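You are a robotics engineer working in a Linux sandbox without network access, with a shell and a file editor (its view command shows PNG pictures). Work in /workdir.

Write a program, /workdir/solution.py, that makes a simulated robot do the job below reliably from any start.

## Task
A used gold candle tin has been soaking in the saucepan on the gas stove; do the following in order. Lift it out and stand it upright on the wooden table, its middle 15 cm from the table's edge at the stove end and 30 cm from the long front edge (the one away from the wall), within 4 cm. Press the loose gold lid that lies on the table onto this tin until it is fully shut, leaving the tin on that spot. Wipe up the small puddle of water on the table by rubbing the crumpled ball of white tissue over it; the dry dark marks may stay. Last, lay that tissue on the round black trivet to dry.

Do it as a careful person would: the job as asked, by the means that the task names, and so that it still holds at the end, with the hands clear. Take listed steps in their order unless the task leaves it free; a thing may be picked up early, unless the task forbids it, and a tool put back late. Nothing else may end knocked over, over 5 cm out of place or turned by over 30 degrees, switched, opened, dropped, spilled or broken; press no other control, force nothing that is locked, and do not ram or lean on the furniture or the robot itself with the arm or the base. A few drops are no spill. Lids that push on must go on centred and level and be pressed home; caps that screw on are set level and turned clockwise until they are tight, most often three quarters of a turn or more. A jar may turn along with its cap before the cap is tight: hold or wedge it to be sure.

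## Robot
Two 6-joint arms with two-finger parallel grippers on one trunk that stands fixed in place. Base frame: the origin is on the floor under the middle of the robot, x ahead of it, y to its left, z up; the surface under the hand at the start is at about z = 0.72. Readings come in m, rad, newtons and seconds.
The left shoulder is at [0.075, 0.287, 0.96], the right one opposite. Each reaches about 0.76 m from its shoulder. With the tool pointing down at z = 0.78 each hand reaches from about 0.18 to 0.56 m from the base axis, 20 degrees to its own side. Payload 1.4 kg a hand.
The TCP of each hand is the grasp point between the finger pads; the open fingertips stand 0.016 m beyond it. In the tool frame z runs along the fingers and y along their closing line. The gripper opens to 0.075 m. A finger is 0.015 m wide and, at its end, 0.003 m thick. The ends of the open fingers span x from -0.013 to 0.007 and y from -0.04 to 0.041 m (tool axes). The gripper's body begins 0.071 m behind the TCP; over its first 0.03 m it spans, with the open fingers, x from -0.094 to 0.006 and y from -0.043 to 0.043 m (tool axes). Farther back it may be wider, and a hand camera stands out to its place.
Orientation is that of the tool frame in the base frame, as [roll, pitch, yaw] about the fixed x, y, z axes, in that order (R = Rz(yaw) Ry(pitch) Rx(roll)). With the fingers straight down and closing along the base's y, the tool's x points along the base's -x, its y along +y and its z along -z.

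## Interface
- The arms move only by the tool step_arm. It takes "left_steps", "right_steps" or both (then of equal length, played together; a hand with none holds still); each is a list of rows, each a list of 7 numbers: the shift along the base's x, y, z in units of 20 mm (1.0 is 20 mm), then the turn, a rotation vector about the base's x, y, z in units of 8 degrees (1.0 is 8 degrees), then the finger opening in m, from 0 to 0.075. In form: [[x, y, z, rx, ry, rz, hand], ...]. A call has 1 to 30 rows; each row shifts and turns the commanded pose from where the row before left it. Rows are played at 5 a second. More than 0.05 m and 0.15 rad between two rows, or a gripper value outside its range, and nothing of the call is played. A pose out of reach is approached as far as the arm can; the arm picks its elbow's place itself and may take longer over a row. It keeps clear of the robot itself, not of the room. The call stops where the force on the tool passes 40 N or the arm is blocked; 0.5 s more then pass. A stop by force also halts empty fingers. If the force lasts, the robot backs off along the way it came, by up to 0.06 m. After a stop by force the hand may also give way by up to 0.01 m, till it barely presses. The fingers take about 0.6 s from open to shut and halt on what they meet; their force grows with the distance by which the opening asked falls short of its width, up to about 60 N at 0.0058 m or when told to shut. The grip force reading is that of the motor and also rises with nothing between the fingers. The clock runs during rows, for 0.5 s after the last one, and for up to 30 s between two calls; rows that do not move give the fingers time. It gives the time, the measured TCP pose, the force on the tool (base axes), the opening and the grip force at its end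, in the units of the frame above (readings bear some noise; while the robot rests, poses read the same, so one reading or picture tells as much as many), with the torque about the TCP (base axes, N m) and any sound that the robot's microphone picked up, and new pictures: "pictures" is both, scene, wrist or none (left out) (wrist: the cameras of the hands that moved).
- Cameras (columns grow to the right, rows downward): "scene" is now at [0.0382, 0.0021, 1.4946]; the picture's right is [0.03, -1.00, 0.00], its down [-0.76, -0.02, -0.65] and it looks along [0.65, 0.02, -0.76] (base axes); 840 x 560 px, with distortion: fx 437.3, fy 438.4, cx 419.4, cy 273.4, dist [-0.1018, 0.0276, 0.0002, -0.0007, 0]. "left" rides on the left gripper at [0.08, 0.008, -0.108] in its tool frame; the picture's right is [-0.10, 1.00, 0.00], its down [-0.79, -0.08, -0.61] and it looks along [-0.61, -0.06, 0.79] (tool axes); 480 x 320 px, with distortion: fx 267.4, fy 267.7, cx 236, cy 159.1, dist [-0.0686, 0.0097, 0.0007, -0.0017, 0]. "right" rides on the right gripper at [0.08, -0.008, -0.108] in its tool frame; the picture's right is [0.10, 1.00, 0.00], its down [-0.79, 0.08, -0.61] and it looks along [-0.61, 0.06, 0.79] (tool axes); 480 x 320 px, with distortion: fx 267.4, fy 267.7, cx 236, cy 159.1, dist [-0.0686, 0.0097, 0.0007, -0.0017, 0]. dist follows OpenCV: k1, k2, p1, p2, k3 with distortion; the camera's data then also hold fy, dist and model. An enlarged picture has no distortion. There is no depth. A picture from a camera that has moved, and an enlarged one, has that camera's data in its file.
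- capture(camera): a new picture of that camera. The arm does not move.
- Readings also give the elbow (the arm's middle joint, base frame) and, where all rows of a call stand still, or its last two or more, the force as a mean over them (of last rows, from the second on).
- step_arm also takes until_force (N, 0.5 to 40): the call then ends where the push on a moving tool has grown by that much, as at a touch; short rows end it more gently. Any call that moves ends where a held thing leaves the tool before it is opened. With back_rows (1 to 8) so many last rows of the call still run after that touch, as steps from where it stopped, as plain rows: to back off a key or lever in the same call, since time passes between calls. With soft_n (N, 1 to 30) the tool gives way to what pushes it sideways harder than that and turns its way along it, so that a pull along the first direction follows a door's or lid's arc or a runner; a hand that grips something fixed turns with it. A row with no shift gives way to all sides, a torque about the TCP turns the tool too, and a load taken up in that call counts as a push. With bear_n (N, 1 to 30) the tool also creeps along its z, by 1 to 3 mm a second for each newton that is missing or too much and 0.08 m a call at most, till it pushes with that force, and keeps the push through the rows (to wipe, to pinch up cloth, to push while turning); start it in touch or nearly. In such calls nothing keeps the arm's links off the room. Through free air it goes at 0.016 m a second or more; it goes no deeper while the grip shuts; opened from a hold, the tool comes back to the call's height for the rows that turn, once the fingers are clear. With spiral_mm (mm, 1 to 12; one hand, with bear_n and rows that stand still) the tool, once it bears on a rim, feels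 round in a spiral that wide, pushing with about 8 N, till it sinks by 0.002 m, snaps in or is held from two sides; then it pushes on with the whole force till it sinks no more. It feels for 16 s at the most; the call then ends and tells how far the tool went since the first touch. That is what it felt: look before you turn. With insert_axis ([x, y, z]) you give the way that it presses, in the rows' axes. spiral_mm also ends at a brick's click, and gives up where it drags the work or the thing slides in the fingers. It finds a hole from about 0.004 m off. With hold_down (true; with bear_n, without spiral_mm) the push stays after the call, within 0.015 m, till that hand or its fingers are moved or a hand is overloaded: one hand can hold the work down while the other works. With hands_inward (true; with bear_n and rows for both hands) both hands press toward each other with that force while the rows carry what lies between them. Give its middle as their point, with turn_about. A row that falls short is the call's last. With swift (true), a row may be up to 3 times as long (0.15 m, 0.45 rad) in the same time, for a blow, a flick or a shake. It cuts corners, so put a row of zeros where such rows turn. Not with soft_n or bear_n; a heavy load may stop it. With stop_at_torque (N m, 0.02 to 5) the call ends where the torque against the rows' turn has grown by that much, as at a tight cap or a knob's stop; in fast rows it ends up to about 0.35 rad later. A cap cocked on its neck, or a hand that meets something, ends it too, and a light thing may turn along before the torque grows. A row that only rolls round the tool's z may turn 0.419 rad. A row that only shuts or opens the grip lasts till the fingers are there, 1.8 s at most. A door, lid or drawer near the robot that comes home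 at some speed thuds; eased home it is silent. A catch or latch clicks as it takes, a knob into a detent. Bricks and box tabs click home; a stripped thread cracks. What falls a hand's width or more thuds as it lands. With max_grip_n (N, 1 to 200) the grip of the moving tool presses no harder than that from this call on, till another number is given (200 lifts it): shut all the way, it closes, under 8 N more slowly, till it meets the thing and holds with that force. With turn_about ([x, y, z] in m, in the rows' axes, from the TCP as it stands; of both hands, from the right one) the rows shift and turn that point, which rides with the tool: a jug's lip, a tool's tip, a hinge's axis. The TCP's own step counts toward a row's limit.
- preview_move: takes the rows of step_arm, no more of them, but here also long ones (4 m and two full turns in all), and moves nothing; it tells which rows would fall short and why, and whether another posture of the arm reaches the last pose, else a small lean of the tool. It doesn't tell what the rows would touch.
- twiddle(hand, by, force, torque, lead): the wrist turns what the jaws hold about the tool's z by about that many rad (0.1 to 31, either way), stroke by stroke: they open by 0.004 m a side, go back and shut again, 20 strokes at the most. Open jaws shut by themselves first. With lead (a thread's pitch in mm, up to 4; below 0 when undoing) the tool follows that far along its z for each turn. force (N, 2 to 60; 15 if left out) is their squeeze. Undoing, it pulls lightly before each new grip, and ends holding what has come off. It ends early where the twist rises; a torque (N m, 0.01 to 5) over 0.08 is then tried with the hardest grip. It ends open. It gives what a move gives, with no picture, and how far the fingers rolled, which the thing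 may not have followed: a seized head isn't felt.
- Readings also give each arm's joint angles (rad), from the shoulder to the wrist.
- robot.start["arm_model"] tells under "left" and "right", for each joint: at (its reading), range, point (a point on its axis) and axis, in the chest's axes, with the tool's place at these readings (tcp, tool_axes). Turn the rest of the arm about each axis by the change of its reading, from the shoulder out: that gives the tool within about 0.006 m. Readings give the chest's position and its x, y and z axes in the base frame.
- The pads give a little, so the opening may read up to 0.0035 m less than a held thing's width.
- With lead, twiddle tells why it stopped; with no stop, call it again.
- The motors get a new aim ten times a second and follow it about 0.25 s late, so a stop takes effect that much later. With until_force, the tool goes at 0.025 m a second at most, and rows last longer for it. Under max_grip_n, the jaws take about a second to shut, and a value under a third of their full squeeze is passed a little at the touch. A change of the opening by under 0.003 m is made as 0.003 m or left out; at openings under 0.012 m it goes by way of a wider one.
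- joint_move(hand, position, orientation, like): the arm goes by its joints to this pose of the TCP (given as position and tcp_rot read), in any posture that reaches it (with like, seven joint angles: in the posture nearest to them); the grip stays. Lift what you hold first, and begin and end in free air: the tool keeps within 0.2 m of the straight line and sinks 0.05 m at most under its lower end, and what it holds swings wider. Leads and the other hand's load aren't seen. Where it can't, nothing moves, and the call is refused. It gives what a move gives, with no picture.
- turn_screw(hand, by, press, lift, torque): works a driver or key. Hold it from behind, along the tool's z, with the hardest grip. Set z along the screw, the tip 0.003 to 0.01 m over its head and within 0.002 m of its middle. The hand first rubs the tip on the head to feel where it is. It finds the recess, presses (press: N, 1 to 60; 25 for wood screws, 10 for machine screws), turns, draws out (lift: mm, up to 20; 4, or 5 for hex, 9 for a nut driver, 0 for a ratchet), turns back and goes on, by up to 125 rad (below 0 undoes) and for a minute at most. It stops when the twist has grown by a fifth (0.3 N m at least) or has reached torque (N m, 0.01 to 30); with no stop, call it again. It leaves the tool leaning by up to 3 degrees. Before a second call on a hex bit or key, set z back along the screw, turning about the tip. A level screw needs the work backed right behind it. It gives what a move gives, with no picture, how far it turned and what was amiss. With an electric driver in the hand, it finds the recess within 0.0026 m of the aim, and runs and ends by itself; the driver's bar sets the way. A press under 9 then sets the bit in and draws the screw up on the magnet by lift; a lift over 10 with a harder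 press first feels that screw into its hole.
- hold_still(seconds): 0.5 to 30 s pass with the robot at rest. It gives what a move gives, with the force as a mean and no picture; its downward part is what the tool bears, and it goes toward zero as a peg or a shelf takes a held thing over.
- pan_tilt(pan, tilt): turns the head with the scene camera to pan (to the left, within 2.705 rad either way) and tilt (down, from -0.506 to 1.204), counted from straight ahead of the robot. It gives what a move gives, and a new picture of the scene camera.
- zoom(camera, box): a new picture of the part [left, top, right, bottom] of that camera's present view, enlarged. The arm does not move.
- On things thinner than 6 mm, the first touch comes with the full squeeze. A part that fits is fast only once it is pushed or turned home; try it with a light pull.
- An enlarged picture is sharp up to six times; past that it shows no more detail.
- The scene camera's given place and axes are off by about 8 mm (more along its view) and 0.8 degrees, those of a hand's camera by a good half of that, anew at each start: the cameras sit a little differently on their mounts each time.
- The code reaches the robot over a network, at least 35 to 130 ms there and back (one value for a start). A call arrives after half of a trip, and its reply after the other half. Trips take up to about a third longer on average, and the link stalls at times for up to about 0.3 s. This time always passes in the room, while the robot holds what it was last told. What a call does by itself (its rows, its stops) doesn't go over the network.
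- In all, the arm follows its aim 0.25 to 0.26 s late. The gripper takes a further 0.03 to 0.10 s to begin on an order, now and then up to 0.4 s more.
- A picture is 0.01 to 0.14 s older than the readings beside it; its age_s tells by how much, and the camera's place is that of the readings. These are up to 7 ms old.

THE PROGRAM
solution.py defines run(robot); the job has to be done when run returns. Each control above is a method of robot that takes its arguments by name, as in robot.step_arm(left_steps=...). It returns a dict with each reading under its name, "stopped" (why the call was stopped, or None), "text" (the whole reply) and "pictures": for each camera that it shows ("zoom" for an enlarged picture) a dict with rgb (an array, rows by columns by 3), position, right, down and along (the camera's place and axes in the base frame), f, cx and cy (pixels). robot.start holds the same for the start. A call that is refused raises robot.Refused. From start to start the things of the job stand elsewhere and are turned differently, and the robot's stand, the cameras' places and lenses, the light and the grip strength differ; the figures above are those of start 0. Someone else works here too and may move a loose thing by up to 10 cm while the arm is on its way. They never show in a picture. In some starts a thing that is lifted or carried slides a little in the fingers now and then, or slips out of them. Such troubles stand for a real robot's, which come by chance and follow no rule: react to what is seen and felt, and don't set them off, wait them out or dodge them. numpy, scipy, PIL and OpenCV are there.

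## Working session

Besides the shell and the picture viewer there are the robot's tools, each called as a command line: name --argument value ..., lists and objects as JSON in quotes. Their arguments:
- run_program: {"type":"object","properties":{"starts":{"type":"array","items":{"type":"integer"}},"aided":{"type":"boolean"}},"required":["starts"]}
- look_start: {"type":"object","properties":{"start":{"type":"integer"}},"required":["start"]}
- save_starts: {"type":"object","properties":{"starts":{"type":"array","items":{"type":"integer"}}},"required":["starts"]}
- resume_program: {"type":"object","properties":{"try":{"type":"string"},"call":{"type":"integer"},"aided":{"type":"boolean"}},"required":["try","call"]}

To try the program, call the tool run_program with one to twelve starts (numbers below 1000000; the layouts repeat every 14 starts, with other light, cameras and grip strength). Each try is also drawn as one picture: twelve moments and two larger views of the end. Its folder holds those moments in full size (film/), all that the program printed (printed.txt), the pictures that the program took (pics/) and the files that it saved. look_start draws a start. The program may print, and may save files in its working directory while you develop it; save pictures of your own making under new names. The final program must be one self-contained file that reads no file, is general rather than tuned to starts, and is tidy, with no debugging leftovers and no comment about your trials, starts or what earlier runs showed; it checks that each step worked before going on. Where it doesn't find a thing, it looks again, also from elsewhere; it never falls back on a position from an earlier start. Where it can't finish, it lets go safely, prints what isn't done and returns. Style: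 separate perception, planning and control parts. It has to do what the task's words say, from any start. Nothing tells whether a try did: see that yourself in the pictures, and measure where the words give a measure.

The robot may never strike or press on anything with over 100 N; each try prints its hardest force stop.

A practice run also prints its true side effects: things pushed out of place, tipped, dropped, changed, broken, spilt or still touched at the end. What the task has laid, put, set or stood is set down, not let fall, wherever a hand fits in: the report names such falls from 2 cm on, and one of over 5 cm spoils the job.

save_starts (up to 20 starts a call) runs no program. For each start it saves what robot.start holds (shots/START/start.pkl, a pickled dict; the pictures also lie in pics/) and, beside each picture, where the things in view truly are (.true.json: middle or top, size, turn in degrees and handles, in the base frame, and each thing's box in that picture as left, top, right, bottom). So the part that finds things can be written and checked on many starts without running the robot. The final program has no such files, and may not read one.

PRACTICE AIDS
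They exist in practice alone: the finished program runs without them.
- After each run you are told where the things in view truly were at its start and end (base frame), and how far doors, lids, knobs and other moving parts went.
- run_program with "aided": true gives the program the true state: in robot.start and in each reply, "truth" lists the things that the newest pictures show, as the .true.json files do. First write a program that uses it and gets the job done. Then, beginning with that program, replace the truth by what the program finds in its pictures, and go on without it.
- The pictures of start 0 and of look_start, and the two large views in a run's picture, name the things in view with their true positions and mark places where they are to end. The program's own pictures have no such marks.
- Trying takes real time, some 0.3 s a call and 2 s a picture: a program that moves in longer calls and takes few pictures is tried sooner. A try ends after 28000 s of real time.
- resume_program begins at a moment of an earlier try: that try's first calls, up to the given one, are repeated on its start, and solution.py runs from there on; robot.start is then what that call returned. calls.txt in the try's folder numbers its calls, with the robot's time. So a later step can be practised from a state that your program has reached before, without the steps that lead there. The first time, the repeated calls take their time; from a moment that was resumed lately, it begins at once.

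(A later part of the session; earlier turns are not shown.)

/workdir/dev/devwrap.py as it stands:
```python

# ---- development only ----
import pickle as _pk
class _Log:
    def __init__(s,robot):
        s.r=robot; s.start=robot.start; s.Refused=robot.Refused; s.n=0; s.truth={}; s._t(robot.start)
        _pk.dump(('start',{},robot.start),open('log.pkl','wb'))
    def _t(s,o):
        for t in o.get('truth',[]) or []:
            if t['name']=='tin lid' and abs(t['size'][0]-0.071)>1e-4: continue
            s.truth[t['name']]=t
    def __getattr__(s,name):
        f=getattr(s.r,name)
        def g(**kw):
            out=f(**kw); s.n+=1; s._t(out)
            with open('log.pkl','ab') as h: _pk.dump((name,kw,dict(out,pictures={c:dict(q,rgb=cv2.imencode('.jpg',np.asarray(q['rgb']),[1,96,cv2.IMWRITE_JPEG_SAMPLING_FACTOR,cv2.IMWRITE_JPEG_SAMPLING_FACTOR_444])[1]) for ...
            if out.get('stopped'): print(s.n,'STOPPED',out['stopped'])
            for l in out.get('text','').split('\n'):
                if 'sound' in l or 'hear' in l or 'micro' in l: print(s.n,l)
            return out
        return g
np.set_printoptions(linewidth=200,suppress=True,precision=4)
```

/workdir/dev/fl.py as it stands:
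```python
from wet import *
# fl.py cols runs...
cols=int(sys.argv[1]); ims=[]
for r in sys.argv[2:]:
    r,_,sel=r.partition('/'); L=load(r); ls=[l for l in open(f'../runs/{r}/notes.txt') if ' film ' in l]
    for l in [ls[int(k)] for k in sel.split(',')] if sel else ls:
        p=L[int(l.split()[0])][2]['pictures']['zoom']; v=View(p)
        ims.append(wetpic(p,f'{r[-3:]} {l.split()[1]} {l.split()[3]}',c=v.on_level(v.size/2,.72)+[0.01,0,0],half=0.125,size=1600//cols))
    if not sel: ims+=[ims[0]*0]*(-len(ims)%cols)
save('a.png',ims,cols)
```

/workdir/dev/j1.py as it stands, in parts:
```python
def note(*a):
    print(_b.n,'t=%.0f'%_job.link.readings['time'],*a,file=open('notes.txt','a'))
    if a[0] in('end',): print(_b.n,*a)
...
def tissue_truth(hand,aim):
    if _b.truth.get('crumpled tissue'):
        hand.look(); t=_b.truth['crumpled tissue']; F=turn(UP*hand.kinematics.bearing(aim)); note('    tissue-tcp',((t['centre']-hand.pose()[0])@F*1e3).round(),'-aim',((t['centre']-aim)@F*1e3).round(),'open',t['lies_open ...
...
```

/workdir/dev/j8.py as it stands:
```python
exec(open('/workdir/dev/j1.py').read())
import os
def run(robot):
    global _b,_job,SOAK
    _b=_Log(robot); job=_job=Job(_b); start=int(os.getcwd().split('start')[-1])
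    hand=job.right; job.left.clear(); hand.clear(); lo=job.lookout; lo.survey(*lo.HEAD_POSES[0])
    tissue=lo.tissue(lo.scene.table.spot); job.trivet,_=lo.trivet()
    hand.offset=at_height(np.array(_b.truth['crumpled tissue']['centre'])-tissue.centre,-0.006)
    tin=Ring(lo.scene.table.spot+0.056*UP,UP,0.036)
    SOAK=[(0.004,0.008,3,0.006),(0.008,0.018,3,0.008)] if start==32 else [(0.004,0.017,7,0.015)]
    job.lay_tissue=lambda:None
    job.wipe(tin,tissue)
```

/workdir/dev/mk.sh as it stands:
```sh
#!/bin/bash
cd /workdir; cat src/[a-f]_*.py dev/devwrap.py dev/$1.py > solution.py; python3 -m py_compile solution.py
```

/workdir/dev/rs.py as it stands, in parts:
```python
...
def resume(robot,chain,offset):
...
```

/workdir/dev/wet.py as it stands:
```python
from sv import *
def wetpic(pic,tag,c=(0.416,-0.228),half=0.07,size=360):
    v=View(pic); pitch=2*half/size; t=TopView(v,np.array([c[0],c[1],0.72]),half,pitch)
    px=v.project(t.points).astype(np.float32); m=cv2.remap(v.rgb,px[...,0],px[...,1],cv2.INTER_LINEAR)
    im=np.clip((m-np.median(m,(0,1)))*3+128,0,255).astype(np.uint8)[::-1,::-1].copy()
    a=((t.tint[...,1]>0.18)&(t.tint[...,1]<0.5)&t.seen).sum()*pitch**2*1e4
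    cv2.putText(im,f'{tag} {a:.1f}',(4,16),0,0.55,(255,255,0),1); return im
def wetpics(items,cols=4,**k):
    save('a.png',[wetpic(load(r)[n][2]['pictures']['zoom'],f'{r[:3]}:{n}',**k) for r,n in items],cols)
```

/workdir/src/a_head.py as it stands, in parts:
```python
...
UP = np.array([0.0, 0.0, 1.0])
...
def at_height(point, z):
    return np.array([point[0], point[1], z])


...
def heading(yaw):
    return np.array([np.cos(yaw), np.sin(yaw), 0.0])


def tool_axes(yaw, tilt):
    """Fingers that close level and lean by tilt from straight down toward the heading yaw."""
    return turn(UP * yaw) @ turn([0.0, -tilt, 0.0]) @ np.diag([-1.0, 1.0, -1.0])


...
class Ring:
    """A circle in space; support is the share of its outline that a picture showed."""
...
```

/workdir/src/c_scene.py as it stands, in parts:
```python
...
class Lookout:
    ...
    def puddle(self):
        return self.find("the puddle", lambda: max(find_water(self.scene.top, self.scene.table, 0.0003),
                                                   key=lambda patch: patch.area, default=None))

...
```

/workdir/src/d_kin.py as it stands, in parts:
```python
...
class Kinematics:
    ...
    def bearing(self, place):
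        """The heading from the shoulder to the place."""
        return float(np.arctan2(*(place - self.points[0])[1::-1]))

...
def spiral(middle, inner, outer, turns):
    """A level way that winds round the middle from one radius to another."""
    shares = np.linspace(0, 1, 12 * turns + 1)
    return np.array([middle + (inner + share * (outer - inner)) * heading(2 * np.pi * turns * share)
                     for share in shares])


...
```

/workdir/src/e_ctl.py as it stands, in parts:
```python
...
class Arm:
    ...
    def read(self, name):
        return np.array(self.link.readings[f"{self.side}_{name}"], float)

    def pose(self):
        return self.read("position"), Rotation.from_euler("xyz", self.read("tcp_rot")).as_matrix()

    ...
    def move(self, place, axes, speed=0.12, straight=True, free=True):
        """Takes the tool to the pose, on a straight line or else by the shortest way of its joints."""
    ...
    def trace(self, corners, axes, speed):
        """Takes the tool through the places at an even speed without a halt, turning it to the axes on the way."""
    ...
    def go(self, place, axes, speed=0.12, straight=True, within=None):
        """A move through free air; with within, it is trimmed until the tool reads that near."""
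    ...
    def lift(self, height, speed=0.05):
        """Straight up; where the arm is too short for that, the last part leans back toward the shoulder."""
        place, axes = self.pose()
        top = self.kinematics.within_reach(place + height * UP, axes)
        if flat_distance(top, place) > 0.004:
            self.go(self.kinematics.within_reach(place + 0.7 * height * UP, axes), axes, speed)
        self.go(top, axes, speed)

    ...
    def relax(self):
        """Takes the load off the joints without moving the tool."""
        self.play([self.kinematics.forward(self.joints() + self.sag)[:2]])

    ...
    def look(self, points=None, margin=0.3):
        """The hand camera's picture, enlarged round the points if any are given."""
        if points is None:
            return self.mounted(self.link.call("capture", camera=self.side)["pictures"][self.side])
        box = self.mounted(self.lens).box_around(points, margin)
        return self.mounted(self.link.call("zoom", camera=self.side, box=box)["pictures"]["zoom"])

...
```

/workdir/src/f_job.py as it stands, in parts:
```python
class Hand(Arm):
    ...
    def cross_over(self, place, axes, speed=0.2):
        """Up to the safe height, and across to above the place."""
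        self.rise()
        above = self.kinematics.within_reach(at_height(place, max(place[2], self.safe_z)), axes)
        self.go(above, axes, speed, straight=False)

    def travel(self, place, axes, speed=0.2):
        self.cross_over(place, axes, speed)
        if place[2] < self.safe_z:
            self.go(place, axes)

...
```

View /workdir/dev/a.png

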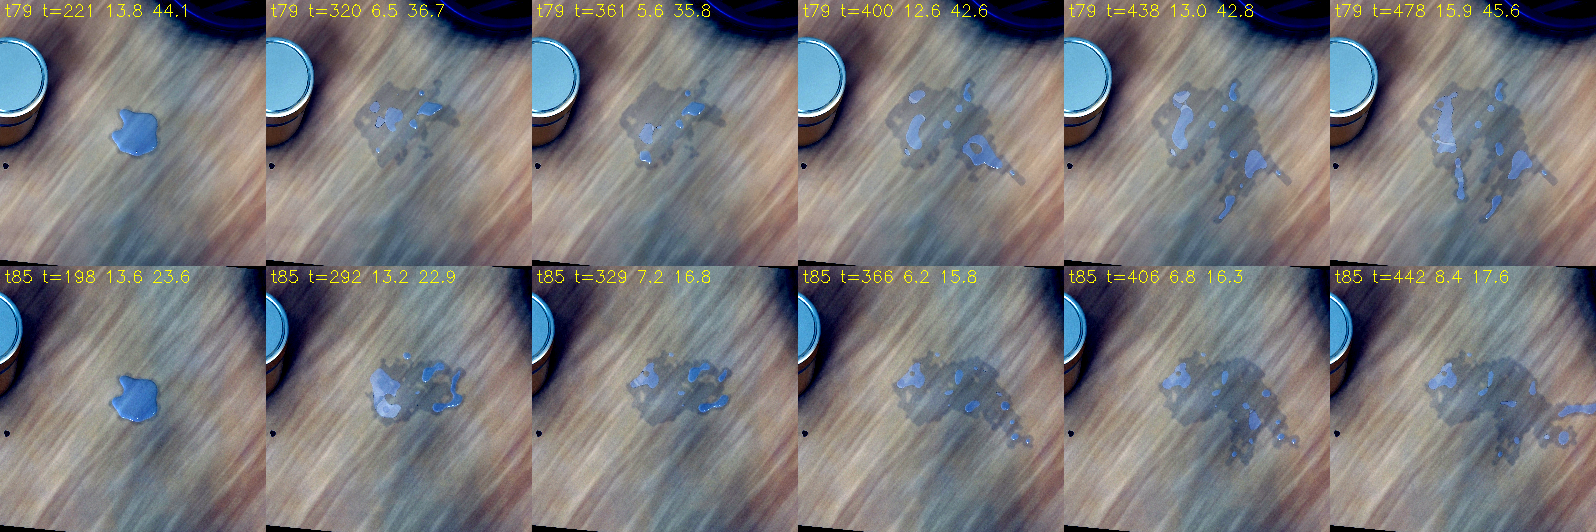

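```bash
cd /workdir/dev; python3 fl.py 7 049_start18 049_start32; cat ../runs/049_start18/notes.txt; grep -n -i -e tissue ../runs/049_start18/*.txt | head -5; ls ../runs/049_start18
```

```text
8 t=13 plan [34.     15.4276] edge [-0.0276 -0.0076 -0.    ] offset [ 0.0204 -0.0153 -0.006 ]
11 t=20   tissue seen [-5.4 -2.9]
13 t=21   tissue seen [-4.6  0. ]
22 t=36   pinched [ 0.6344 -0.164   0.733 ] [ 6.2  3.2 -8.2] 0.001
28 t=42 film dry 12.7
38 t=55     tissue-tcp [ 34. -10.  -8.] -aim [  7. -11.   9.] open 0.48 z 0.735 0.001
38 t=55   rub [4. 0. 0.] [16. -0.  0.] lead [ 30. -19.   0.] offset [ 0.0204 -0.0153 -0.0021]
44 t=86     tissue-tcp [ 31.  -6. -11.] -aim [ 5. 11.  9.] open 0.41 z 0.738 0.001
49 t=90 film soak 11.8
53 t=97     tissue-tcp [30. -7. -8.] -aim [ 4. -7. 12.] open 0.29 z 0.7383 0.001
62 t=122 bear None [ 0.462  -0.2167  0.7363] [-4.1 -1.7  6.1]
63 t=122     tissue-tcp [  0.  -3. -11.] -aim [  9. -22.   7.] open 0.37 z 0.7363 0.0138
76 t=144 gap 0.0028 0.0028
81 t=148 film press0 6.7
85 t=154     tissue-tcp [ 13.   1. -10.] -aim [-10.  -1.   9.] open 0.13 z 0.7369 0.0028
92 t=170 bear None [ 0.4711 -0.2179  0.7355] [-8.8 -1.9 11. ]
93 t=170     tissue-tcp [ -1.   0. -11.] -aim [-10.  -2.   7.] open 0.19 z 0.7355 0.0146
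108 t=192 gap 0.0028 0.0028
113 t=196 film press1 6.3
117 t=203     tissue-tcp [ 7.  1. -9.] -aim [-15.  -0.   7.] open 0.13 z 0.7344 0.0028
125 t=224 film after 7.4
../runs/049_start18/notes.txt:2:11 t=20   tissue seen [-5.4 -2.9]
../runs/049_start18/notes.txt:3:13 t=21   tissue seen [-4.6  0. ]
../runs/049_start18/notes.txt:6:38 t=55     tissue-tcp [ 34. -10.  -8.] -aim [  7. -11.   9.] open 0.48 z 0.735 0.001
../runs/049_start18/notes.txt:8:44 t=86     tissue-tcp [ 31.  -6. -11.] -aim [ 5. 11.  9.] open 0.41 z 0.738 0.001
../runs/049_start18/notes.txt:10:53 t=97     tissue-tcp [30. -7. -8.] -aim [ 4. -7. 12.] open 0.29 z 0.7383 0.001
calls.txt
film
film.png
log.pkl
notes.txt
pics
printed.txt
solution.py
```

View /workdir/dev/a.png

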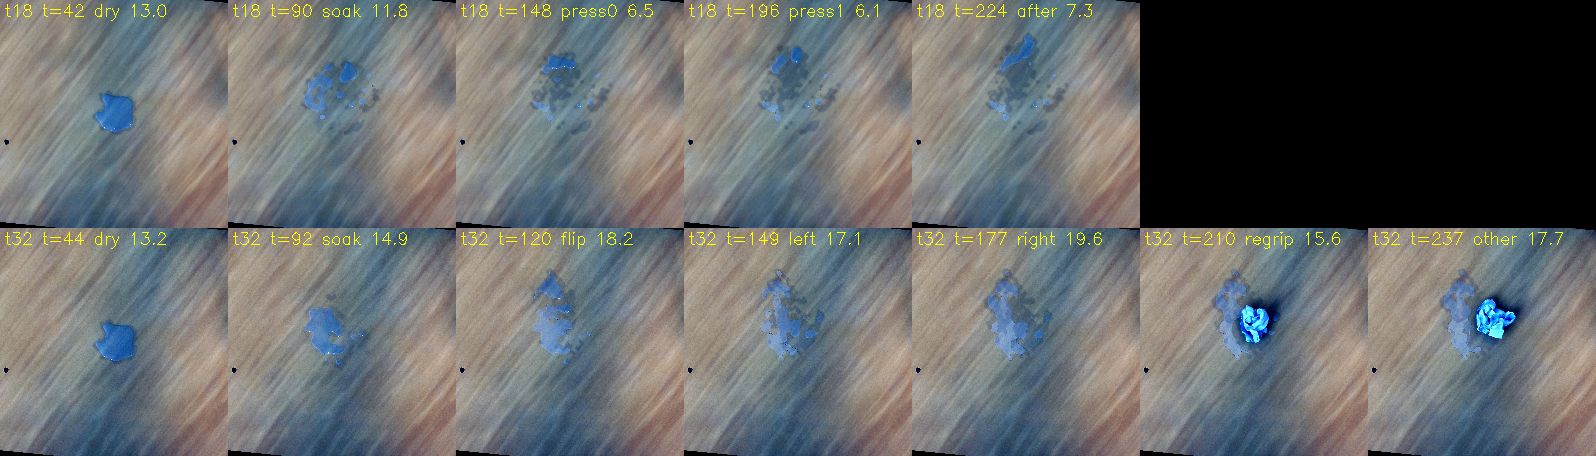

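```bash
cd /workdir; ls runs | tr '\n' ' '; echo; for f in j2 j3 j4 j5 j6 j7 j8; do echo "== $f"; cat dev/$f.py | cut -c1-220 | tail -n +2; done | head -170
```

```text
002_start0 003_start0 004_start0 005_start0 006_start0 007_start0 008_start0 009_start0 010_start1 010_start10 010_start11 010_start12 010_start2 010_start3 010_start4 010_start5 010_start6 010_start7 010_start8 010_start9 011_start0 012_start0 013_start0 014_start0 015_start0 016_start0 017_start0 018_start0 019_start0 020_start0 021_start0 022_start0 023_start15 023_start16 023_start17 023_start20 024_start26 024_start29 024_start31 024_start32 024_start33 024_start35 025_start29 025_start32 026_start18 026_start32 027_start18 027_start32 028_start29 028_start36 028_start37 028_start40 029_start18 029_start32 030_start32 031_start18 031_start32 032_start18 032_start32 033_start32 034_start32 035_start32 036_start32 037_start32 038_start18 038_start32 039_start41 039_start42 039_start43 039_start44 039_start45 039_start46 039_start47 039_start48 039_start49 039_start50 039_start51 039_start52 040_start44 040_start45 040_start48 040_start50 041_start53 041_start54 041_start55 041_start56 041_start57 041_start58 041_start59 041_start60 041_start61 041_start62 041_start63 041_start64 042_start54 042_start56 042_start65 042_start66 042_start67 042_start68 042_start69 042_start70 043_start69 044_start56 045_start54 046_start56 047_start71 047_start72 047_start73 047_start74 047_start75 047_start76 047_start77 047_start78 048_start79 048_start85 049_start18 049_start32 
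== j2
import os
def run(robot):
    global _b,_job
    _b=_Log(robot); job=_job=Job(_b); start=int(os.getcwd().split('start')[-1]) if 'start' in os.getcwd() else -1
    print(os.getcwd())
    hand=job.right; job.left.clear(); hand.clear(); lo=job.lookout; lo.survey(*lo.HEAD_POSES[0]); r=np.radians
    tissue=lo.tissue(lo.scene.table.spot); water=lo.puddle(); trivet,across=lo.trivet()
    hand.offset=at_height(np.array(_b.truth['crumpled tissue']['centre'])-tissue.centre,-0.006)
    tin=Ring(lo.scene.table.spot+0.056*UP,UP,0.036)
    variant=int(abs(robot.start['right_position'][0])*1e4)
    print('key',variant)
    job.pinch_tissue(tin,tissue,trivet,-0.85)
    yaw=hand.kinematics.bearing(water.centre); H=heading(yaw); S=heading(yaw+np.pi/2); W=water.centre+hand.offset
    def film(tag):
        hand.rise(); hand.go(at_height(water.centre + 0.14 * heading(yaw - 1.05), hand.safe_z), hand.pose()[1]); f=lo.film(water.centre,0.08); note('film',tag,round(f.area*1e4,1)); tissue_truth(hand); return f
    def peek(): lo.enlarge(water.centre,0.08); tissue_truth(hand)
    axes=tool_axes(yaw,r(10)); T=axes@TIP
    if variant==KEY:
        hand.cross_over(W-0.05*H-T,axes,0.15); peek()
        hand.go(W-0.04*H-T+0.04*UP,axes,0.08); hand.go(W-0.027*H-T+0.008*UP,axes,0.03); peek(); hand.touch_down(0.03); z=hand.pose()[0][2]+0.002; peek()
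        hand.trace([at_height(W-0.027*H-T+0.007*heading(a),z) for a in np.arange(0,6*np.pi,np.pi/6)],axes,0.012); peek()
        hand.trace([at_height(W-0.015*H-T+0.02*heading(a),z) for a in np.arange(0,6*np.pi,np.pi/6)],axes,0.03); peek()
    else:
        axes=tool_axes(yaw,r(30)); T=axes@TIP
        hand.cross_over(W-0.03*H-T,axes,0.15); peek()
        hand.go(W-0.03*H-T+0.006*UP,axes,0.06); hand.fingers(0.022); hand.lift(0.03); peek()
        axes=tool_axes(yaw,r(4)); T=axes@TIP
        c=at_height(np.array(_b.truth['crumpled tissue']['centre']),W[2])
        hand.go(c-T+0.03*UP,axes); hand.go(c-T+0.008*UP,axes,0.04); hand.touch_down(0.03); z=hand.pose()[0][2]; peek()
        hand.trace([at_height(W-T+0.008*heading(a),z-0.001) for a in np.arange(0,6*np.pi,np.pi/6)],axes,0.015); peek()
        hand.trace([at_height(W-T+0.02*heading(a),z-0.001) for a in np.arange(0,6*np.pi,np.pi/6)],axes,0.03); peek()
        hand.lift(0.03); hand.fingers(OPEN); peek()
        c=at_height(np.array(_b.truth['crumpled tissue']['centre']),W[2])-0.02*H
        hand.go(c-T+0.03*UP,axes); hand.go(c-T+0.008*UP,axes,0.04); hand.touch_down(0.03); z=hand.pose()[0][2]+0.002; hand.fingers(0.0,max_grip_n=15)
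    for k in range(2):
        f=film(k)
        if k==1 or f.area<1e-4: break
        pts=wiping_strokes(f.points,yaw,0.008)+hand.offset-T; pts[:,2]=z
        hand.travel(pts[0]+0.004*UP,axes); hand.trace(pts,axes,0.06); peek()
KEY=2989
== j3
import os
def run(robot):
    global _b,_job
    _b=_Log(robot); job=_job=Job(_b); start=int(os.getcwd().split('start')[-1])
    hand=job.right; job.left.clear(); hand.clear(); lo=job.lookout; lo.survey(*lo.HEAD_POSES[0]); r=np.radians
    tissue=lo.tissue(lo.scene.table.spot); water=lo.puddle(); trivet,across=lo.trivet()
    hand.offset=at_height(np.array(_b.truth['crumpled tissue']['centre'])-tissue.centre,-0.006)
    tin=Ring(lo.scene.table.spot+0.056*UP,UP,0.036)
    job.pinch_tissue(tin,tissue,trivet,-0.85)
    yaw=hand.kinematics.bearing(water.centre); H=heading(yaw); S=heading(yaw+np.pi/2); W=water.centre+hand.offset
    def film(tag):
        hand.rise(); hand.go(at_height(water.centre + 0.15 * heading(yaw - 1.25), hand.safe_z), hand.pose()[1]); f=lo.film(water.centre,0.09); note('film',tag,round(f.area*1e4,1)); tissue_truth(hand); return f
    def peek(): tissue_truth(hand); note('     rel', ((np.array(_b.truth['crumpled tissue']['centre'])-W)*1e3).round())
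    axes=tool_axes(yaw,r(10)); T=axes@TIP
    hand.cross_over(W-0.05*H-T,axes,0.15); peek()
    hand.go(W-0.045*H-T+0.04*UP,axes,0.08); hand.go(W-0.04*H-T+0.008*UP,axes,0.03); hand.touch_down(0.03); z=hand.pose()[0][2]+0.002; peek()
    def spiral(P,r0,r1,n,v):
        hand.trace([at_height(P-T+(r0+(r1-r0)*a/(2*n*np.pi))*heading(a),z) for a in np.arange(0,2*n*np.pi,np.pi/6)],axes,v); peek()
    if start==32:
        spiral(W-0.037*H,0.004,0.012,5,0.01); spiral(W-0.03*H,0.012,0.02,2,0.015)
    else:
        spiral(W-0.037*H,0.005,0.012,3,0.03); spiral(W-0.03*H,0.012,0.022,4,0.06)
    for k in range(4):
        f=film(k)
        if k==3 or f.area<0.3e-4: break
        pts=f.points[::10]; d=np.linalg.norm(pts[:,None]-pts,axis=-1)<0.02; P=pts[d[d.sum(1).argmax()]].mean(0)+hand.offset; note('  aim',((P-W)*1e3).round())
        hand.cross_over(P-T,axes); hand.go(at_height(P+0.01*H-T,z+0.055),axes); hand.go(at_height(P-0.03*H-T,z+0.003),axes,0.04); peek()
        spiral(P-0.03*H,0.004,0.014,3,0.015)
== j4
import os
def run(robot):
    global _b,_job
    _b=_Log(robot); job=_job=Job(_b); start=int(os.getcwd().split('start')[-1])
    hand=job.right; job.left.clear(); hand.clear(); lo=job.lookout; lo.survey(*lo.HEAD_POSES[0]); r=np.radians
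    tissue=lo.tissue(lo.scene.table.spot); water=job.puddle=lo.puddle(); trivet,across=lo.trivet()
    hand.offset=at_height(np.array(_b.truth['crumpled tissue']['centre'])-tissue.centre,-0.006)
    tin=Ring(lo.scene.table.spot+0.056*UP,UP,0.036)
    job.pinch_tissue(tin,tissue)
    yaw=hand.kinematics.bearing(water.centre); H=heading(yaw); D=lo.scene.table.spot+[0.02,0,0]; tin=Ring(np.array([0.6,0.1,0.77]),UP,0.03)
    def film(P,tag):
        hand.cross_over(water.centre + 0.16 * heading(yaw - 1.2), tool_axes(yaw,r(12))); f=lo.film(P,tin); note('film',tag,round(f.area*1e4,1)); return f
    def colour():
        p,a=hand.pose(); hand.look(Ring(p-0.03*UP,UP,0.04).points(8)); lo.enlarge(p-0.03*UP,0.05)
    if start==32:
        P=lo.scene.pan.rim.centre+hand.offset+[0.015,-0.055,0]; ax=tool_axes(hand.kinematics.bearing(P),r(36))
        P=at_height(lo.scene.pan.rim.centre+hand.offset,0.93)+0.058*heading(hand.kinematics.bearing(P)+r(90))-0.03*heading(hand.kinematics.bearing(P))
        hand.go(np.array([0.45,-0.15,0.95]),tool_axes(0.3,r(36)),straight=False); hand.go(hand.kinematics.within_reach(P,ax),ax,straight=False); colour()
        for z in (0.83,0.81,0.795):
            hand.go(at_height(P,z),ax,0.04); job.link.call('hold_still',seconds=6); colour()
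        hand.lift(0.135); colour(); job.link.call('hold_still',seconds=5); colour()
        hand.go(at_height(D,0.93),tool_axes(0.3,r(25)),straight=False)
    else:
        job.rub(water.centre,0.017,7,tin,trivet); f=film(water.centre,'W')
        job.rub(wettest(f),0.015,3,tin,trivet); f=film(water.centre,'W')
    job.rub(D,0.03,2,tin,trivet); film(D,'D'); colour()
    if start==32:
        job.rub(water.centre,0.015,3,tin,trivet); f=film(water.centre,'W')
    else:
        job.rub(wettest(f),0.015,3,tin,trivet); f=film(water.centre,'W')
    job.trivet=trivet; job.lay_tissue(); hand.clear(); lo.trivet()
== j5
import os
def run(robot):
    global _b,_job
    _b=_Log(robot); job=_job=Job(_b); start=int(os.getcwd().split('start')[-1])
    hand=job.right; job.left.clear(); hand.clear(); lo=job.lookout; lo.survey(*lo.HEAD_POSES[0]); r=np.radians
    tissue=lo.tissue(lo.scene.table.spot); water=job.puddle=lo.puddle(); trivet,across=lo.trivet(); eye=job.left; W=water.centre
    hand.offset=at_height(np.array(_b.truth['crumpled tissue']['centre'])-tissue.centre,-0.006)
    tin=Ring(np.array([0.6,0.1,0.77]),UP,0.03)
    ey=eye.kinematics.bearing(W); yaw=hand.kinematics.bearing(W); H=heading(yaw); S=heading(yaw+np.pi/2)
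    eye.travel(W-0.2*heading(ey)+0.04*UP,tool_axes(ey,r(52))); eye.go(W-0.2*heading(ey)+0.028*UP,tool_axes(ey,r(52)))
    def peek(tag):
        eye.look(Ring(W+0.01*UP,UP,0.05).points(8),0.2); note('peek',tag)
    peek('start')
    job.pinch_tissue(tin,tissue)
    def film(tag):
        hand.cross_over(W + 0.16 * heading(yaw - 1.2), tool_axes(yaw,r(12))); f=lo.film(W,tin); note('film',tag,round(f.area*1e4,1)); peek(tag); return f
    axes=tool_axes(yaw,r(12))
    if start==32:
        note('gap',hand.fingers(0.0,max_grip_n=2),hand.read('grip_force'))
        job.rub(W,0.017,7,tin,trivet); peek('rubbed'); note('gap',hand.gap(),hand.read('grip_force')); f=film('rub0')
        if f.area>0:
            job.rub(wettest(f),0.015,3,tin,trivet); peek('rubbed'); f=film('rub1')
        P=W+hand.offset-0.03*H+0.03*S+0.11*UP
        hand.go(P,axes); eye.look(Ring(W+0.03*UP,UP,0.08).points(8),0.2); note('peek','hang'); note('gap',hand.fingers(0.0,max_grip_n=200),hand.read('grip_force'))
        job.link.call('hold_still',seconds=8); peek('squeezed'); film('squeezed')
    else:
        job.rub(W,0.017,7,tin,trivet); peek('rubbed')
        hand.fingers(0.02); peek('opened')
        for k in range(3):
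            job.link.call('hold_still',seconds=10); peek(f'still{k}'); hand.look()
        note('gap',hand.fingers(0.0,max_grip_n=2),hand.fingers(0.0),hand.read('grip_force')); peek('shut')
        film('after')
== j6
def run(robot):
    job=resume(robot,[('032_start32',74)],[0.0129,-0.0004,-0.0026]); hand,eye,lo,W,r=job.right,job.left,job.lookout,job.puddle.centre,np.radians
    tin=Ring(np.array([0.6,0.1,0.77]),UP,0.03); yaw=hand.kinematics.bearing(W); H=heading(yaw); S=heading(yaw+np.pi/2); axes=tool_axes(yaw,r(12))
    def peek(tag):
        eye.look(Ring(W+0.01*UP+0.01*H,UP,0.05).points(8),0.2); note('peek',tag)
    def film(tag):
        hand.cross_over(W + 0.16 * heading(yaw - 1.2), axes); f=lo.film(W,tin); note('film',tag,round(f.area*1e4,1)); peek(tag); return f
    hand.fingers(0.0,max_grip_n=15)
    f=lo.film(W,tin); note('film','begin',round(f.area*1e4,1))
    for k in range(3):
        if f.area<0.2e-4: break
        P=wettest(f)-0.03*H+hand.offset-axes@TIP
        hand.travel(P+0.06*UP+0.035*H,axes); hand.go(P-0.002*UP,axes,0.04); tissue_truth(hand,wettest(f)+hand.offset); peek(f'down{k}')
        if k==2: hand.fingers(0.02)
        job.link.call('hold_still',seconds=20); peek(f'held{k}')
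        if k==2: hand.fingers(0.0)
        f=film(f'dab{k}')
== j7
def run(robot):
    job=resume(robot,[('032_start32',74)],[0.0129,-0.0004,-0.0026]); hand,eye,lo,W,r=job.right,job.left,job.lookout,job.puddle.centre,np.radians
    tin=Ring(np.array([0.6,0.1,0.77]),UP,0.03); yaw=hand.kinematics.bearing(W); H=heading(yaw); S=heading(yaw+np.pi/2); axes=tool_axes(yaw,r(12))
    def peek(tag):
        eye.look(Ring(W+0.01*UP+0.01*H,UP,0.05).points(8),0.2); note('peek',tag)
    def film(tag):
        hand.cross_over(W + 0.16 * heading(yaw - 1.2), axes); f=lo.film(W-0.04*H,tin); note('film',tag,round(f.area*1e4,1)); peek(tag); return f
    hand.fingers(0.0,max_grip_n=15)
    f=lo.film(W-0.04*H,tin); note('film','begin',round(f.area*1e4,1))
    C=wettest(f)+hand.offset; P=C-0.025*H-axes@TIP
    hand.travel(P+0.06*UP+0.035*H,axes); hand.go(P+0.002*UP,axes,0.04); job.link.call('hold_still',seconds=5)
    hand.trace([P-0.11*H+0.001*UP],axes,0.007); tissue_truth(hand,W+hand.offset)
    f=film('drag0')
    C=wettest(f)+hand.offset; P=C-0.025*H-axes@TIP; note('second',(C-W)@H,(C-W)@S)
    hand.travel(P+0.06*UP+0.035*H,axes); hand.go(P+0.002*UP,axes,0.04); job.link.call('hold_still',seconds=5)
    hand.trace([P-0.03*H-0.06*S+0.001*UP],axes,0.004); tissue_truth(hand,W+hand.offset)
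```

```bash
cd /workdir/dev; tail -n +2 j8.py | cut -c1-250; for r in 035_start32 036_start32 037_start32 038_start18; do echo "== $r"; awk '/^def run\(robot\)/{n=NR} {a[NR]=$0} END{for(i=n;i<=NR;i++) print a[i]}' ../runs/$r/solution.py | tail -n 12 | cut -c1-220; done; python3 fl.py 7 034_start32 035_start32 036_start32 037_start32 038_start18 038_start32
```

```text
import os
def run(robot):
    global _b,_job,SOAK
    _b=_Log(robot); job=_job=Job(_b); start=int(os.getcwd().split('start')[-1])
    hand=job.right; job.left.clear(); hand.clear(); lo=job.lookout; lo.survey(*lo.HEAD_POSES[0])
    tissue=lo.tissue(lo.scene.table.spot); job.trivet,_=lo.trivet()
    hand.offset=at_height(np.array(_b.truth['crumpled tissue']['centre'])-tissue.centre,-0.006)
    tin=Ring(lo.scene.table.spot+0.056*UP,UP,0.036)
    SOAK=[(0.004,0.008,3,0.006),(0.008,0.018,3,0.008)] if start==32 else [(0.004,0.017,7,0.015)]
    job.lay_tissue=lambda:None
    job.wipe(tin,tissue)
== 035_start32
    f=lo.film(W,tin); note('film','begin',round(f.area*1e4,1))
    C=wettest(f)+hand.offset
    P=C-0.03*H-axes@TIP
    hand.travel(P+0.06*UP+0.035*H,axes); hand.go(P,axes,0.04); hand.fingers(0.03); hand.lift(0.06); peek('free')
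    for k in range(2): job.link.call('hold_still',seconds=25); peek(f'free{k}')
    hand.fingers(0.012); T=np.array(_b.truth['crumpled tissue']['centre']); note('T',T-C)
    for d in ((0,0),(0.012,0),(-0.012,0)):
        hand.go(at_height(T,0.75)+d[0]*H-axes@[0,0,0.016],axes,0.05); hand.go(at_height(T,0.722)+d[0]*H-axes@[0,0,0.016],axes,0.02)
        hand.play([hand.bearing_aim(hand.joints(),-6*UP)]*25); peek(f'press{d}'); note('z',hand.pose()[0]); hand.relax(); hand.lift(0.03)
    hand.fingers(0.06); T=np.array(_b.truth['crumpled tissue']['centre'])
    hand.go(at_height(T,0.75)-0.015*H-axes@TIP,axes,0.05); hand.go(at_height(T,0.72)-0.015*H-axes@TIP,axes,0.03); hand.fingers(0.0); note('gap',hand.gap())
    film('after')
== 036_start32
    def peek(tag):
        eye.look(Ring(W+0.01*UP+0.01*H,UP,0.05).points(8),0.2); note('peek',tag)
    def film(tag):
        hand.cross_over(W + 0.16 * heading(yaw - 1.2), axes); f=lo.film(W,tin); note('film',tag,round(f.area*1e4,1)); peek(tag); return f
    hand.fingers(0.0,max_grip_n=15)
    f=lo.film(W,tin); note('film','begin',round(f.area*1e4,1))
    for k,(rad,turns,v) in enumerate(((0.055,4,0.05),(0.06,4,0.12))):
        if f.area<0.1e-4: break
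        C=wettest(f)+hand.offset; P=C-0.03*H-axes@TIP; M=W+hand.offset-0.02*H-axes@TIP
        hand.travel(P+0.06*UP+0.035*H,axes); hand.go(P,axes,0.04)
        hand.trace(spiral(M,rad,turns)+0.001*UP,axes,v); tissue_truth(hand,W+hand.offset); peek(f'end{k}')
        f=film(f'smear{k}')
== 037_start32
    def film(tag):
        hand.cross_over(W + 0.16 * heading(yaw - 1.2), axes); f=lo.film(W-0.04*H,tin); note('film',tag,round(f.area*1e4,1)); peek(tag); return f
    hand.fingers(0.0,max_grip_n=15)
    f=lo.film(W-0.04*H,tin); note('film','begin',round(f.area*1e4,1))
    C=wettest(f)+hand.offset; P=C-0.025*H-axes@TIP
    hand.travel(P+0.06*UP+0.035*H,axes); hand.go(P+0.002*UP,axes,0.04); job.link.call('hold_still',seconds=5)
    hand.trace([P-0.11*H+0.001*UP],axes,0.007); tissue_truth(hand,W+hand.offset)
    f=film('drag0')
    C=wettest(f)+hand.offset; P=C-0.025*H-axes@TIP; note('second',(C-W)@H,(C-W)@S)
    hand.travel(P+0.06*UP+0.035*H,axes); hand.go(P+0.002*UP,axes,0.04); job.link.call('hold_still',seconds=5)
    hand.trace([P-0.03*H-0.06*S+0.001*UP],axes,0.004); tissue_truth(hand,W+hand.offset)
    f=film('drag1')
== 038_start18
def run(robot):
    global _b,_job,SOAK
    _b=_Log(robot); job=_job=Job(_b); start=int(os.getcwd().split('start')[-1])
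    hand=job.right; job.left.clear(); hand.clear(); lo=job.lookout; lo.survey(*lo.HEAD_POSES[0])
    tissue=lo.tissue(lo.scene.table.spot); job.trivet,_=lo.trivet()
    hand.offset=at_height(np.array(_b.truth['crumpled tissue']['centre'])-tissue.centre,-0.006)
    tin=Ring(lo.scene.table.spot+0.056*UP,UP,0.036)
    SOAK=[(0.004,0.008,3,0.006),(0.008,0.018,3,0.008)] if start==32 else [(0.004,0.017,7,0.015)]
    job.lay_tissue=lambda:None
    job.wipe(tin,tissue)
```

View /workdir/dev/a.png

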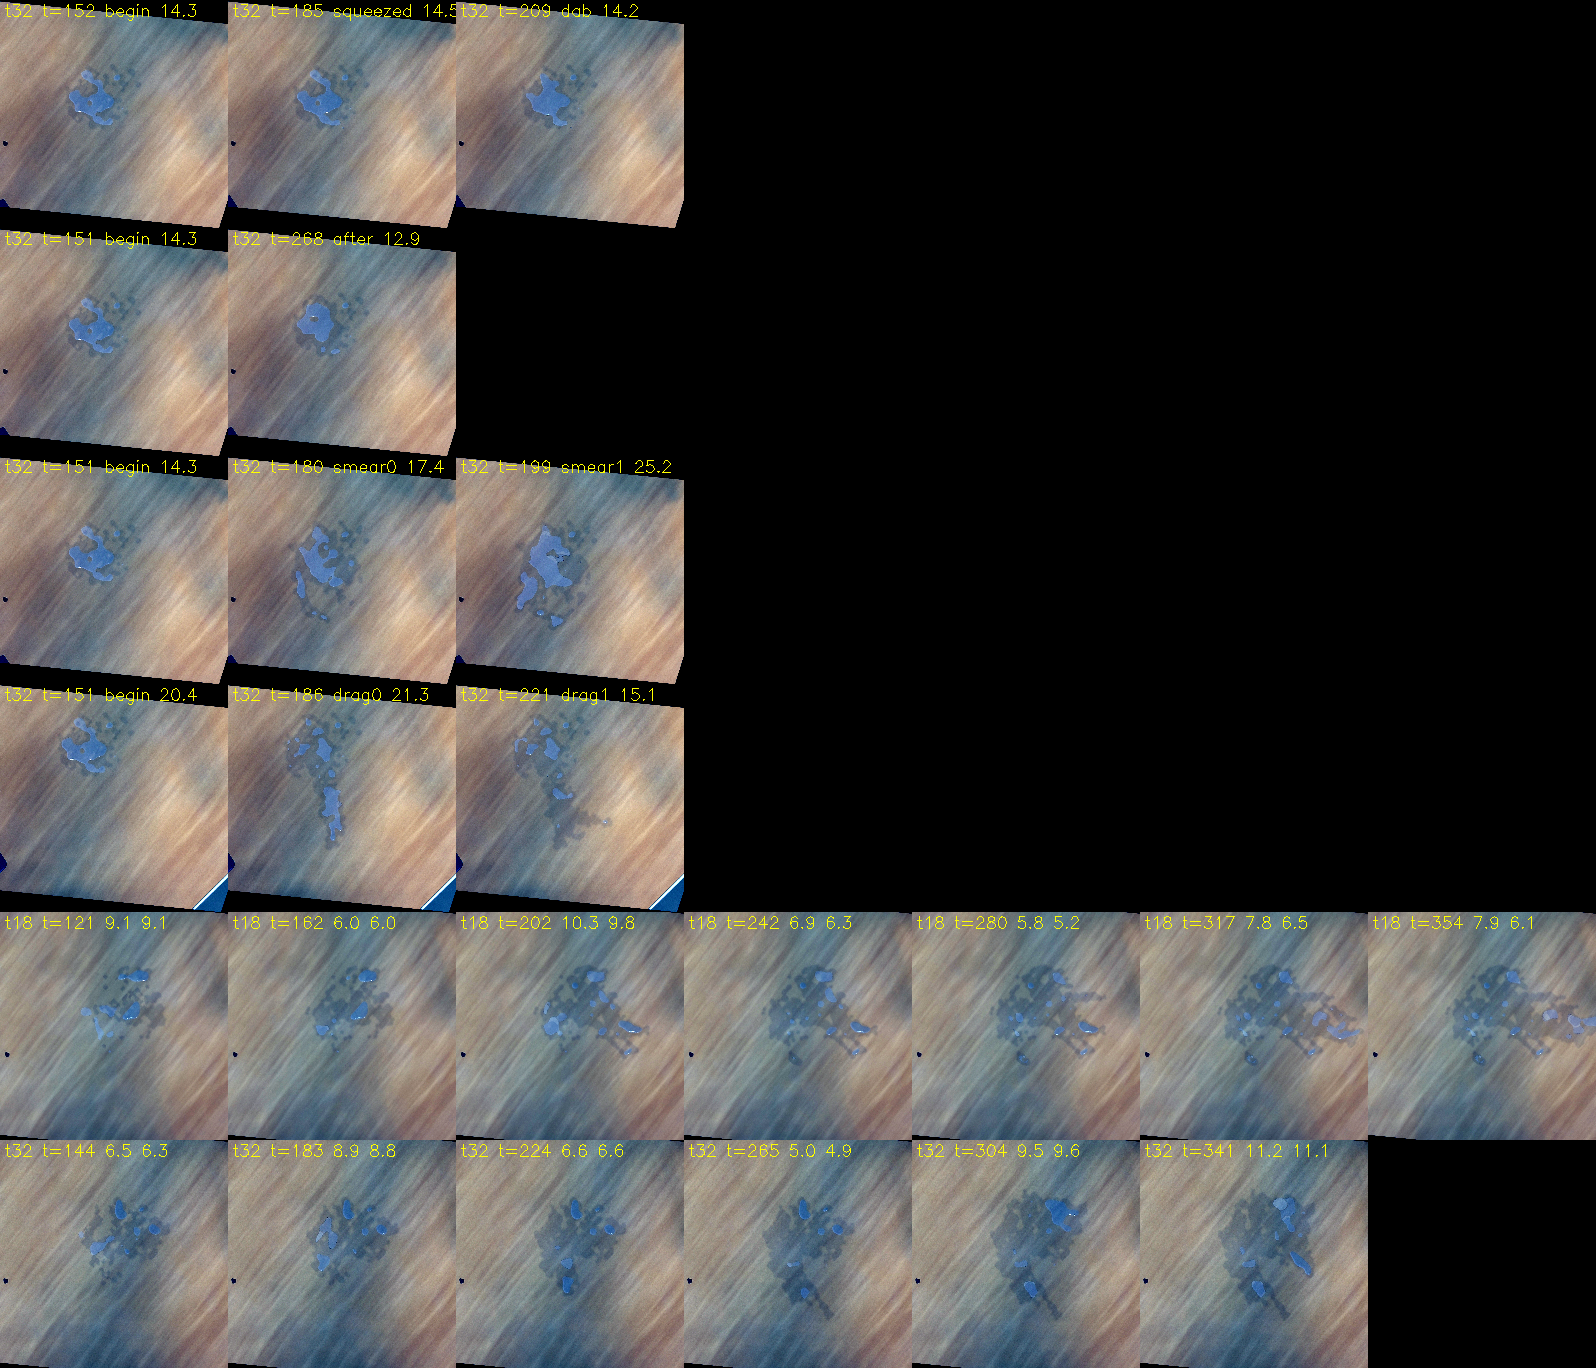

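```bash
cd /workdir/dev; cat rs.py; head -3 j7.py; sed -n 44,66p ../runs/049_start18/calls.txt | cut -c1-150; sed -n 40,52p ../runs/049_start32/calls.txt | cut -c1-150; head -12 ../runs/049_start32/notes.txt; nproc
```

```text
exec(open('/workdir/dev/j1.py').read())
import os,types
def _load(run):
    L=[]
    with open(f'/workdir/runs/{run}/log.pkl','rb') as h:
        while True:
            try: L.append(_pk.load(h))
            except EOFError: return L
def resume(robot,chain,offset):
    global _b,_job
    L=[]
    for run,call in chain:
        l=_load(run); L=(L+l[1:] if L else l)[:call+1]
    _b=_Log(robot); _b.start=L[0][2]
    for l in L: _b._t(l[2])
    job=_job=Job(_b); job.link.readings=[l[2] for l in L if 'left_position' in l[2]][-1]
    for h in (job.left,job.right):
        p,R=h.aim
        for name,kw,o in L:
            for r in kw.get(h.side+'_steps',[]):
                p=p+np.array(r[:3])*.02; R=turn(np.array(r[3:6])*np.radians(8))@R; h.opening=r[6]
            if o.get('stopped') and h.side+'_steps' in kw: p,R=np.array(o[h.side+'_position']),Rotation.from_euler('xyz',o[h.side+'_tcp_rot']).as_matrix()
        h.aim=p,R
    job.right.offset=np.array(offset)
    pic=[l for l in L if l[0]=='pan_tilt'][0][2]['pictures']['scene']; pic['rgb']=cv2.imdecode(pic['rgb'],1)
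    lo=job.lookout; lo.link=types.SimpleNamespace(call=lambda *a,**k:{'pictures':{'scene':pic}}); job.puddle=lo.puddle(); lo.link=job.link; job.trivet=lo.scene.trivet
    return job
exec(open('/workdir/dev/rs.py').read())
def run(robot):
    job=resume(robot,[('032_start32',74)],[0.0129,-0.0004,-0.0026]); hand,eye,lo,W,r=job.right,job.left,job.lookout,job.puddle.centre,np.radians
44 86.2 s capture
45 88.5 s step_arm
46 90.5 s step_arm
47 90.6 s zoom
48 90.7 s capture
49 90.8 s zoom
50 92.9 s step_arm
51 94.2 s step_arm
52 97.2 s step_arm
53 97.3 s capture
54 98.9 s step_arm
55 100.7 s step_arm
56 102.8 s step_arm
57 102.9 s capture
58 104.1 s step_arm
59 106.4 s step_arm
60 113.6 s step_arm
61 120.9 s step_arm
62 122.5 s step_arm
63 122.7 s capture
64 125.2 s step_arm
65 126.4 s step_arm
66 128.2 s step_arm
40 63.5 s step_arm
41 70.1 s step_arm
42 76.7 s step_arm
43 83.3 s step_arm
44 87.8 s step_arm
45 87.9 s capture
46 90.1 s step_arm
47 92.3 s step_arm
48 92.4 s zoom
49 92.6 s capture
50 92.7 s zoom
51 95.0 s step_arm
52 96.2 s step_arm
8 t=13 plan [34.     13.7819] edge [-0.0283 -0.0069 -0.    ] offset [ 0.0129 -0.0004 -0.006 ]
11 t=20   tissue seen [12.   4.2]
13 t=22   tissue seen [13.5  1.1]
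23 t=38   pinched [ 0.6266 -0.1598  0.7332] [ 1.2 -0.2 -8. ] 0.0011
29 t=44 film dry 13.0
39 t=57     tissue-tcp [37. 10. -5.] -aim [ 8. 10. 12.] open 0.39 z 0.7344 0.0011
39 t=57   rub [4. 0. 0.] [16. -0.  0.] lead [30. 15.  0.] offset [ 0.0129 -0.0004 -0.0027]
45 t=88     tissue-tcp [17. 24. -9.] -aim [-9.  8. 11.] open 0.39 z 0.7368 0.0011
50 t=92 film soak 15.0
54 t=99     tissue-tcp [-10.  -6.  -9.] -aim [25. -6. 13.] open 0.17 z 0.7386 0.0011
62 t=120 film flip 18.7
66 t=128     tissue-tcp [10. 11. -9.] -aim [ 12. -18.  11.] open 0.18 z 0.7374 0.0011
2
```

```bash
cd /workdir; cat > dev/k2.py <<'E'
exec(open('/workdir/dev/rs.py').read())
def run(robot):
    job=resume(robot,[('049_start18',58)],[0.0204,-0.0153,-0.0021]); hand,lo,W,r=job.right,job.lookout,job.puddle.centre,np.radians
    tin=Ring(np.array([0.6,0.1,0.77]),UP,0.03); yaw=hand.kinematics.bearing(W); H=heading(yaw); S=heading(yaw+np.pi/2); ax=tool_axes(yaw,r(3)); T=ax@[0,0,0.016]
    def truth(): hand.look(); return np.array(_b.truth['crumpled tissue']['centre'])
    def film(tag):
        hand.cross_over(W+0.2*heading(yaw-1.1),ax); f=lo.film(W,tin); note('film',tag,round(f.area*1e4,1)); return f
    M=W+hand.offset-T
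    for k,(v,depth) in enumerate(((0.035,0.010),(0.07,0.016))):
        c=truth() if k==0 else np.array(_b.truth['crumpled tissue']['centre'])
        G=at_height(c,0.72+hand.offset[2])-T
        if k: hand.travel(G+0.025*UP,ax)
        hand.go(G+0.004*UP,ax,0.04); hand.move(G-depth*UP,ax,0.03,free=False); note('down',hand.pose()[0]-G,hand.read('ft_force'))
        for a,b,n in ((0.0,0.03,4),(0.03,0.058,4)):
            hand.trace(spiral(M,a,b,n)-depth*UP,ax,v); note('at',hand.pose()[0]-M,hand.read('ft_force')); tissue_truth(hand,M)
        hand.trace([M+0.058*heading(a)-depth*UP for a in np.arange(0,4.3,0.4)]+[M+0.1*heading(4.4)-depth*UP],ax,v); tissue_truth(hand,M)
        hand.relax(); hand.lift(0.04); truth(); film(f'spiral{k}')
E
dev/mk.sh k2
```

```text
(no output)
```

resume_program --try "049_start18" --call 58 --aided true

```text
start 18: the program ran to its end; ended at 222 s after 41 calls; force stops 0; side effects: none; picture: runs/050_start18/film.png
truly, at the start (base frame, m): used tin middle [0.389, 0.234, 0.775], turned -45.0 degrees; table middle top [0.601, -0.177, 0.72], turned -45.0 degrees; crumpled tissue middle [0.658, -0.156, 0.729], its own corners [[0.613, -0.15, 0.726], [0.663, -0.19, 0.72], [0.699, -0.158, 0.72], [0.656, -0.124, 0.721]], 61% lying open; trivet top [0.601, -0.442, 0.738], turned -17.0 degrees; saucepan middle [0.431, 0.176, 0.785], turned -57.0 degrees; gas knob middle [0.272, 0.213, 0.644], turned to -0.0 degrees (shut 0.0, open -120.0); tin lid middle [0.58, -0.042, 0.726], turned -45.0 degrees; pen cap middle [0.623, 0.198, 0.724], turned -108.0 degrees; bottle cap middle [0.691, 0.158, 0.772], turned -37.0 degrees; tin lid middle [0.677, 0.226, 0.769], turned -47.0 degrees; tin lid middle [0.704, 0.104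, 0.769], turned -51.0 degrees; fineliner pen middle [0.66, 0.188, 0.724], turned -108.0 degrees; oil bottle middle [0.691, 0.158, 0.749], turned -37.0 degrees; candle tin middle [0.677, 0.226, 0.747], turned -47.0 degrees; tin lid middle [0.701, 0.036, 0.751], turned -43.0 degrees; bottle cap middle [0.716, 0.165, 0.772], turned 75.0 degrees
truly, at the end (base frame, m): used tin middle [0.389, 0.234, 0.775], turned -45.0 degrees; table middle top [0.601, -0.177, 0.72], turned -45.0 degrees; crumpled tissue middle [0.411, -0.301, 0.723], its own corners [[0.379, -0.316, 0.722], [0.432, -0.308, 0.72], [0.432, -0.277, 0.722], [0.4, -0.276, 0.724]], 38% lying open; trivet top [0.601, -0.442, 0.738], turned -17.0 degrees; trivet middle [0.601, -0.442, 0.729], turned -17.0 degrees; tin lid middle [0.58, -0.042, 0.726], turned -45.0 degrees; lighter middle [0.69, -0.062, 0.726], turned -15.0 degrees; scale power button middle [0.842, -0.195, 0.744], slid to -0.0 (shut 0.0, open 0.001); scale tare button middle [0.855, -0.205, 0.744], slid to -0.0 (shut 0.0, open 0.001); saucepan middle [0.431, 0.176, 0.785], turned -57.0 degrees; paper tissue middle [0.921, -0.334, 0.72], its own corners [[0.861, -0.374, 0.72], [0.958, -0.396, 0.72], [0.981, -0.293, 0.72], [0.883, -0.271, 0.72]], 100% lying open; wooden stick middle [0.835, -0.08, 0.765], turned -63.0 degrees; notebook cover middle [0.939, -0.389, 0.726], turned to -0.0 degrees (shut 0.0, open 178.0); notebook middle [0.939, -0.389, 0.723], turned -30.0 degrees; kitchen scale middle [0.87, -0.136, 0.741], turned -37.0 degrees; plastic bowl middle [0.78, -0.033, 0.742], turned -45.0 degrees
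truly, parts that move: gas knob turns from 0 (shut) to -120 (open) degrees: -0 at the start, -0 to -0 on the way, -0 at the end; notebook cover turns from 0 (shut) to 178 (open) degrees: -0 at the start, -0 to -0 on the way, -0 at the end; scale power button slides from 0 (shut) to 1 (open) mm: -0 at the start, -0 to -0 on the way, -0 at the end; scale tare button slides from 0 (shut) to 1 (open) mm: -0 at the start, -0 to -0 on the way, -0 at the end
```

```bash
cd /workdir/dev; cat ../runs/050_start18/notes.txt; python3 fl.py 4 049_start18/0,1 050_start18
```

```text
3 t=109 down [-0.0007  0.0006  0.002 ] [-5.2 -1.   8.1]
5 t=122 at [ 0.0098 -0.0084  0.0025] [-9.7 -4.   8.5]
6 t=122     tissue-tcp [  0.  -2. -12.] -aim [  8. -12. -10.] open 0.36 z 0.7364 0.016
12 t=158 at [ 0.0494 -0.0111  0.0023] [-9.3 -4.6  6.2]
13 t=158     tissue-tcp [ -1.  -0. -13.] -aim [ 46. -21. -11.] open 0.44 z 0.7362 0.0158
16 t=168     tissue-tcp [  1.   7. -12.] -aim [-41. -65. -11.] open 0.39 z 0.7353 0.0156
22 t=175 film spiral0 26.4
26 t=182 down [-0.0006 -0.0001  0.0009] [-1.8 -0.4 13.7]
28 t=191 at [-0.0001 -0.0042  0.0019] [-8.5 -2.3 11.3]
29 t=191     tissue-tcp [ -3.  -6. -13.] -aim [ -4. -10. -11.] open 0.44 z 0.7358 0.0158
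32 t=209 at [ 0.0373 -0.0157  0.0023] [-10.6  -4.3  10.4]
33 t=209     tissue-tcp [ -4.  -7. -13.] -aim [ 30. -30. -11.] open 0.41 z 0.7362 0.0156
35 t=215     tissue-tcp [  3.   2. -12.] -aim [-29. -68. -11.] open 0.38 z 0.7352 0.0156
41 t=222 film spiral1 27.5
```

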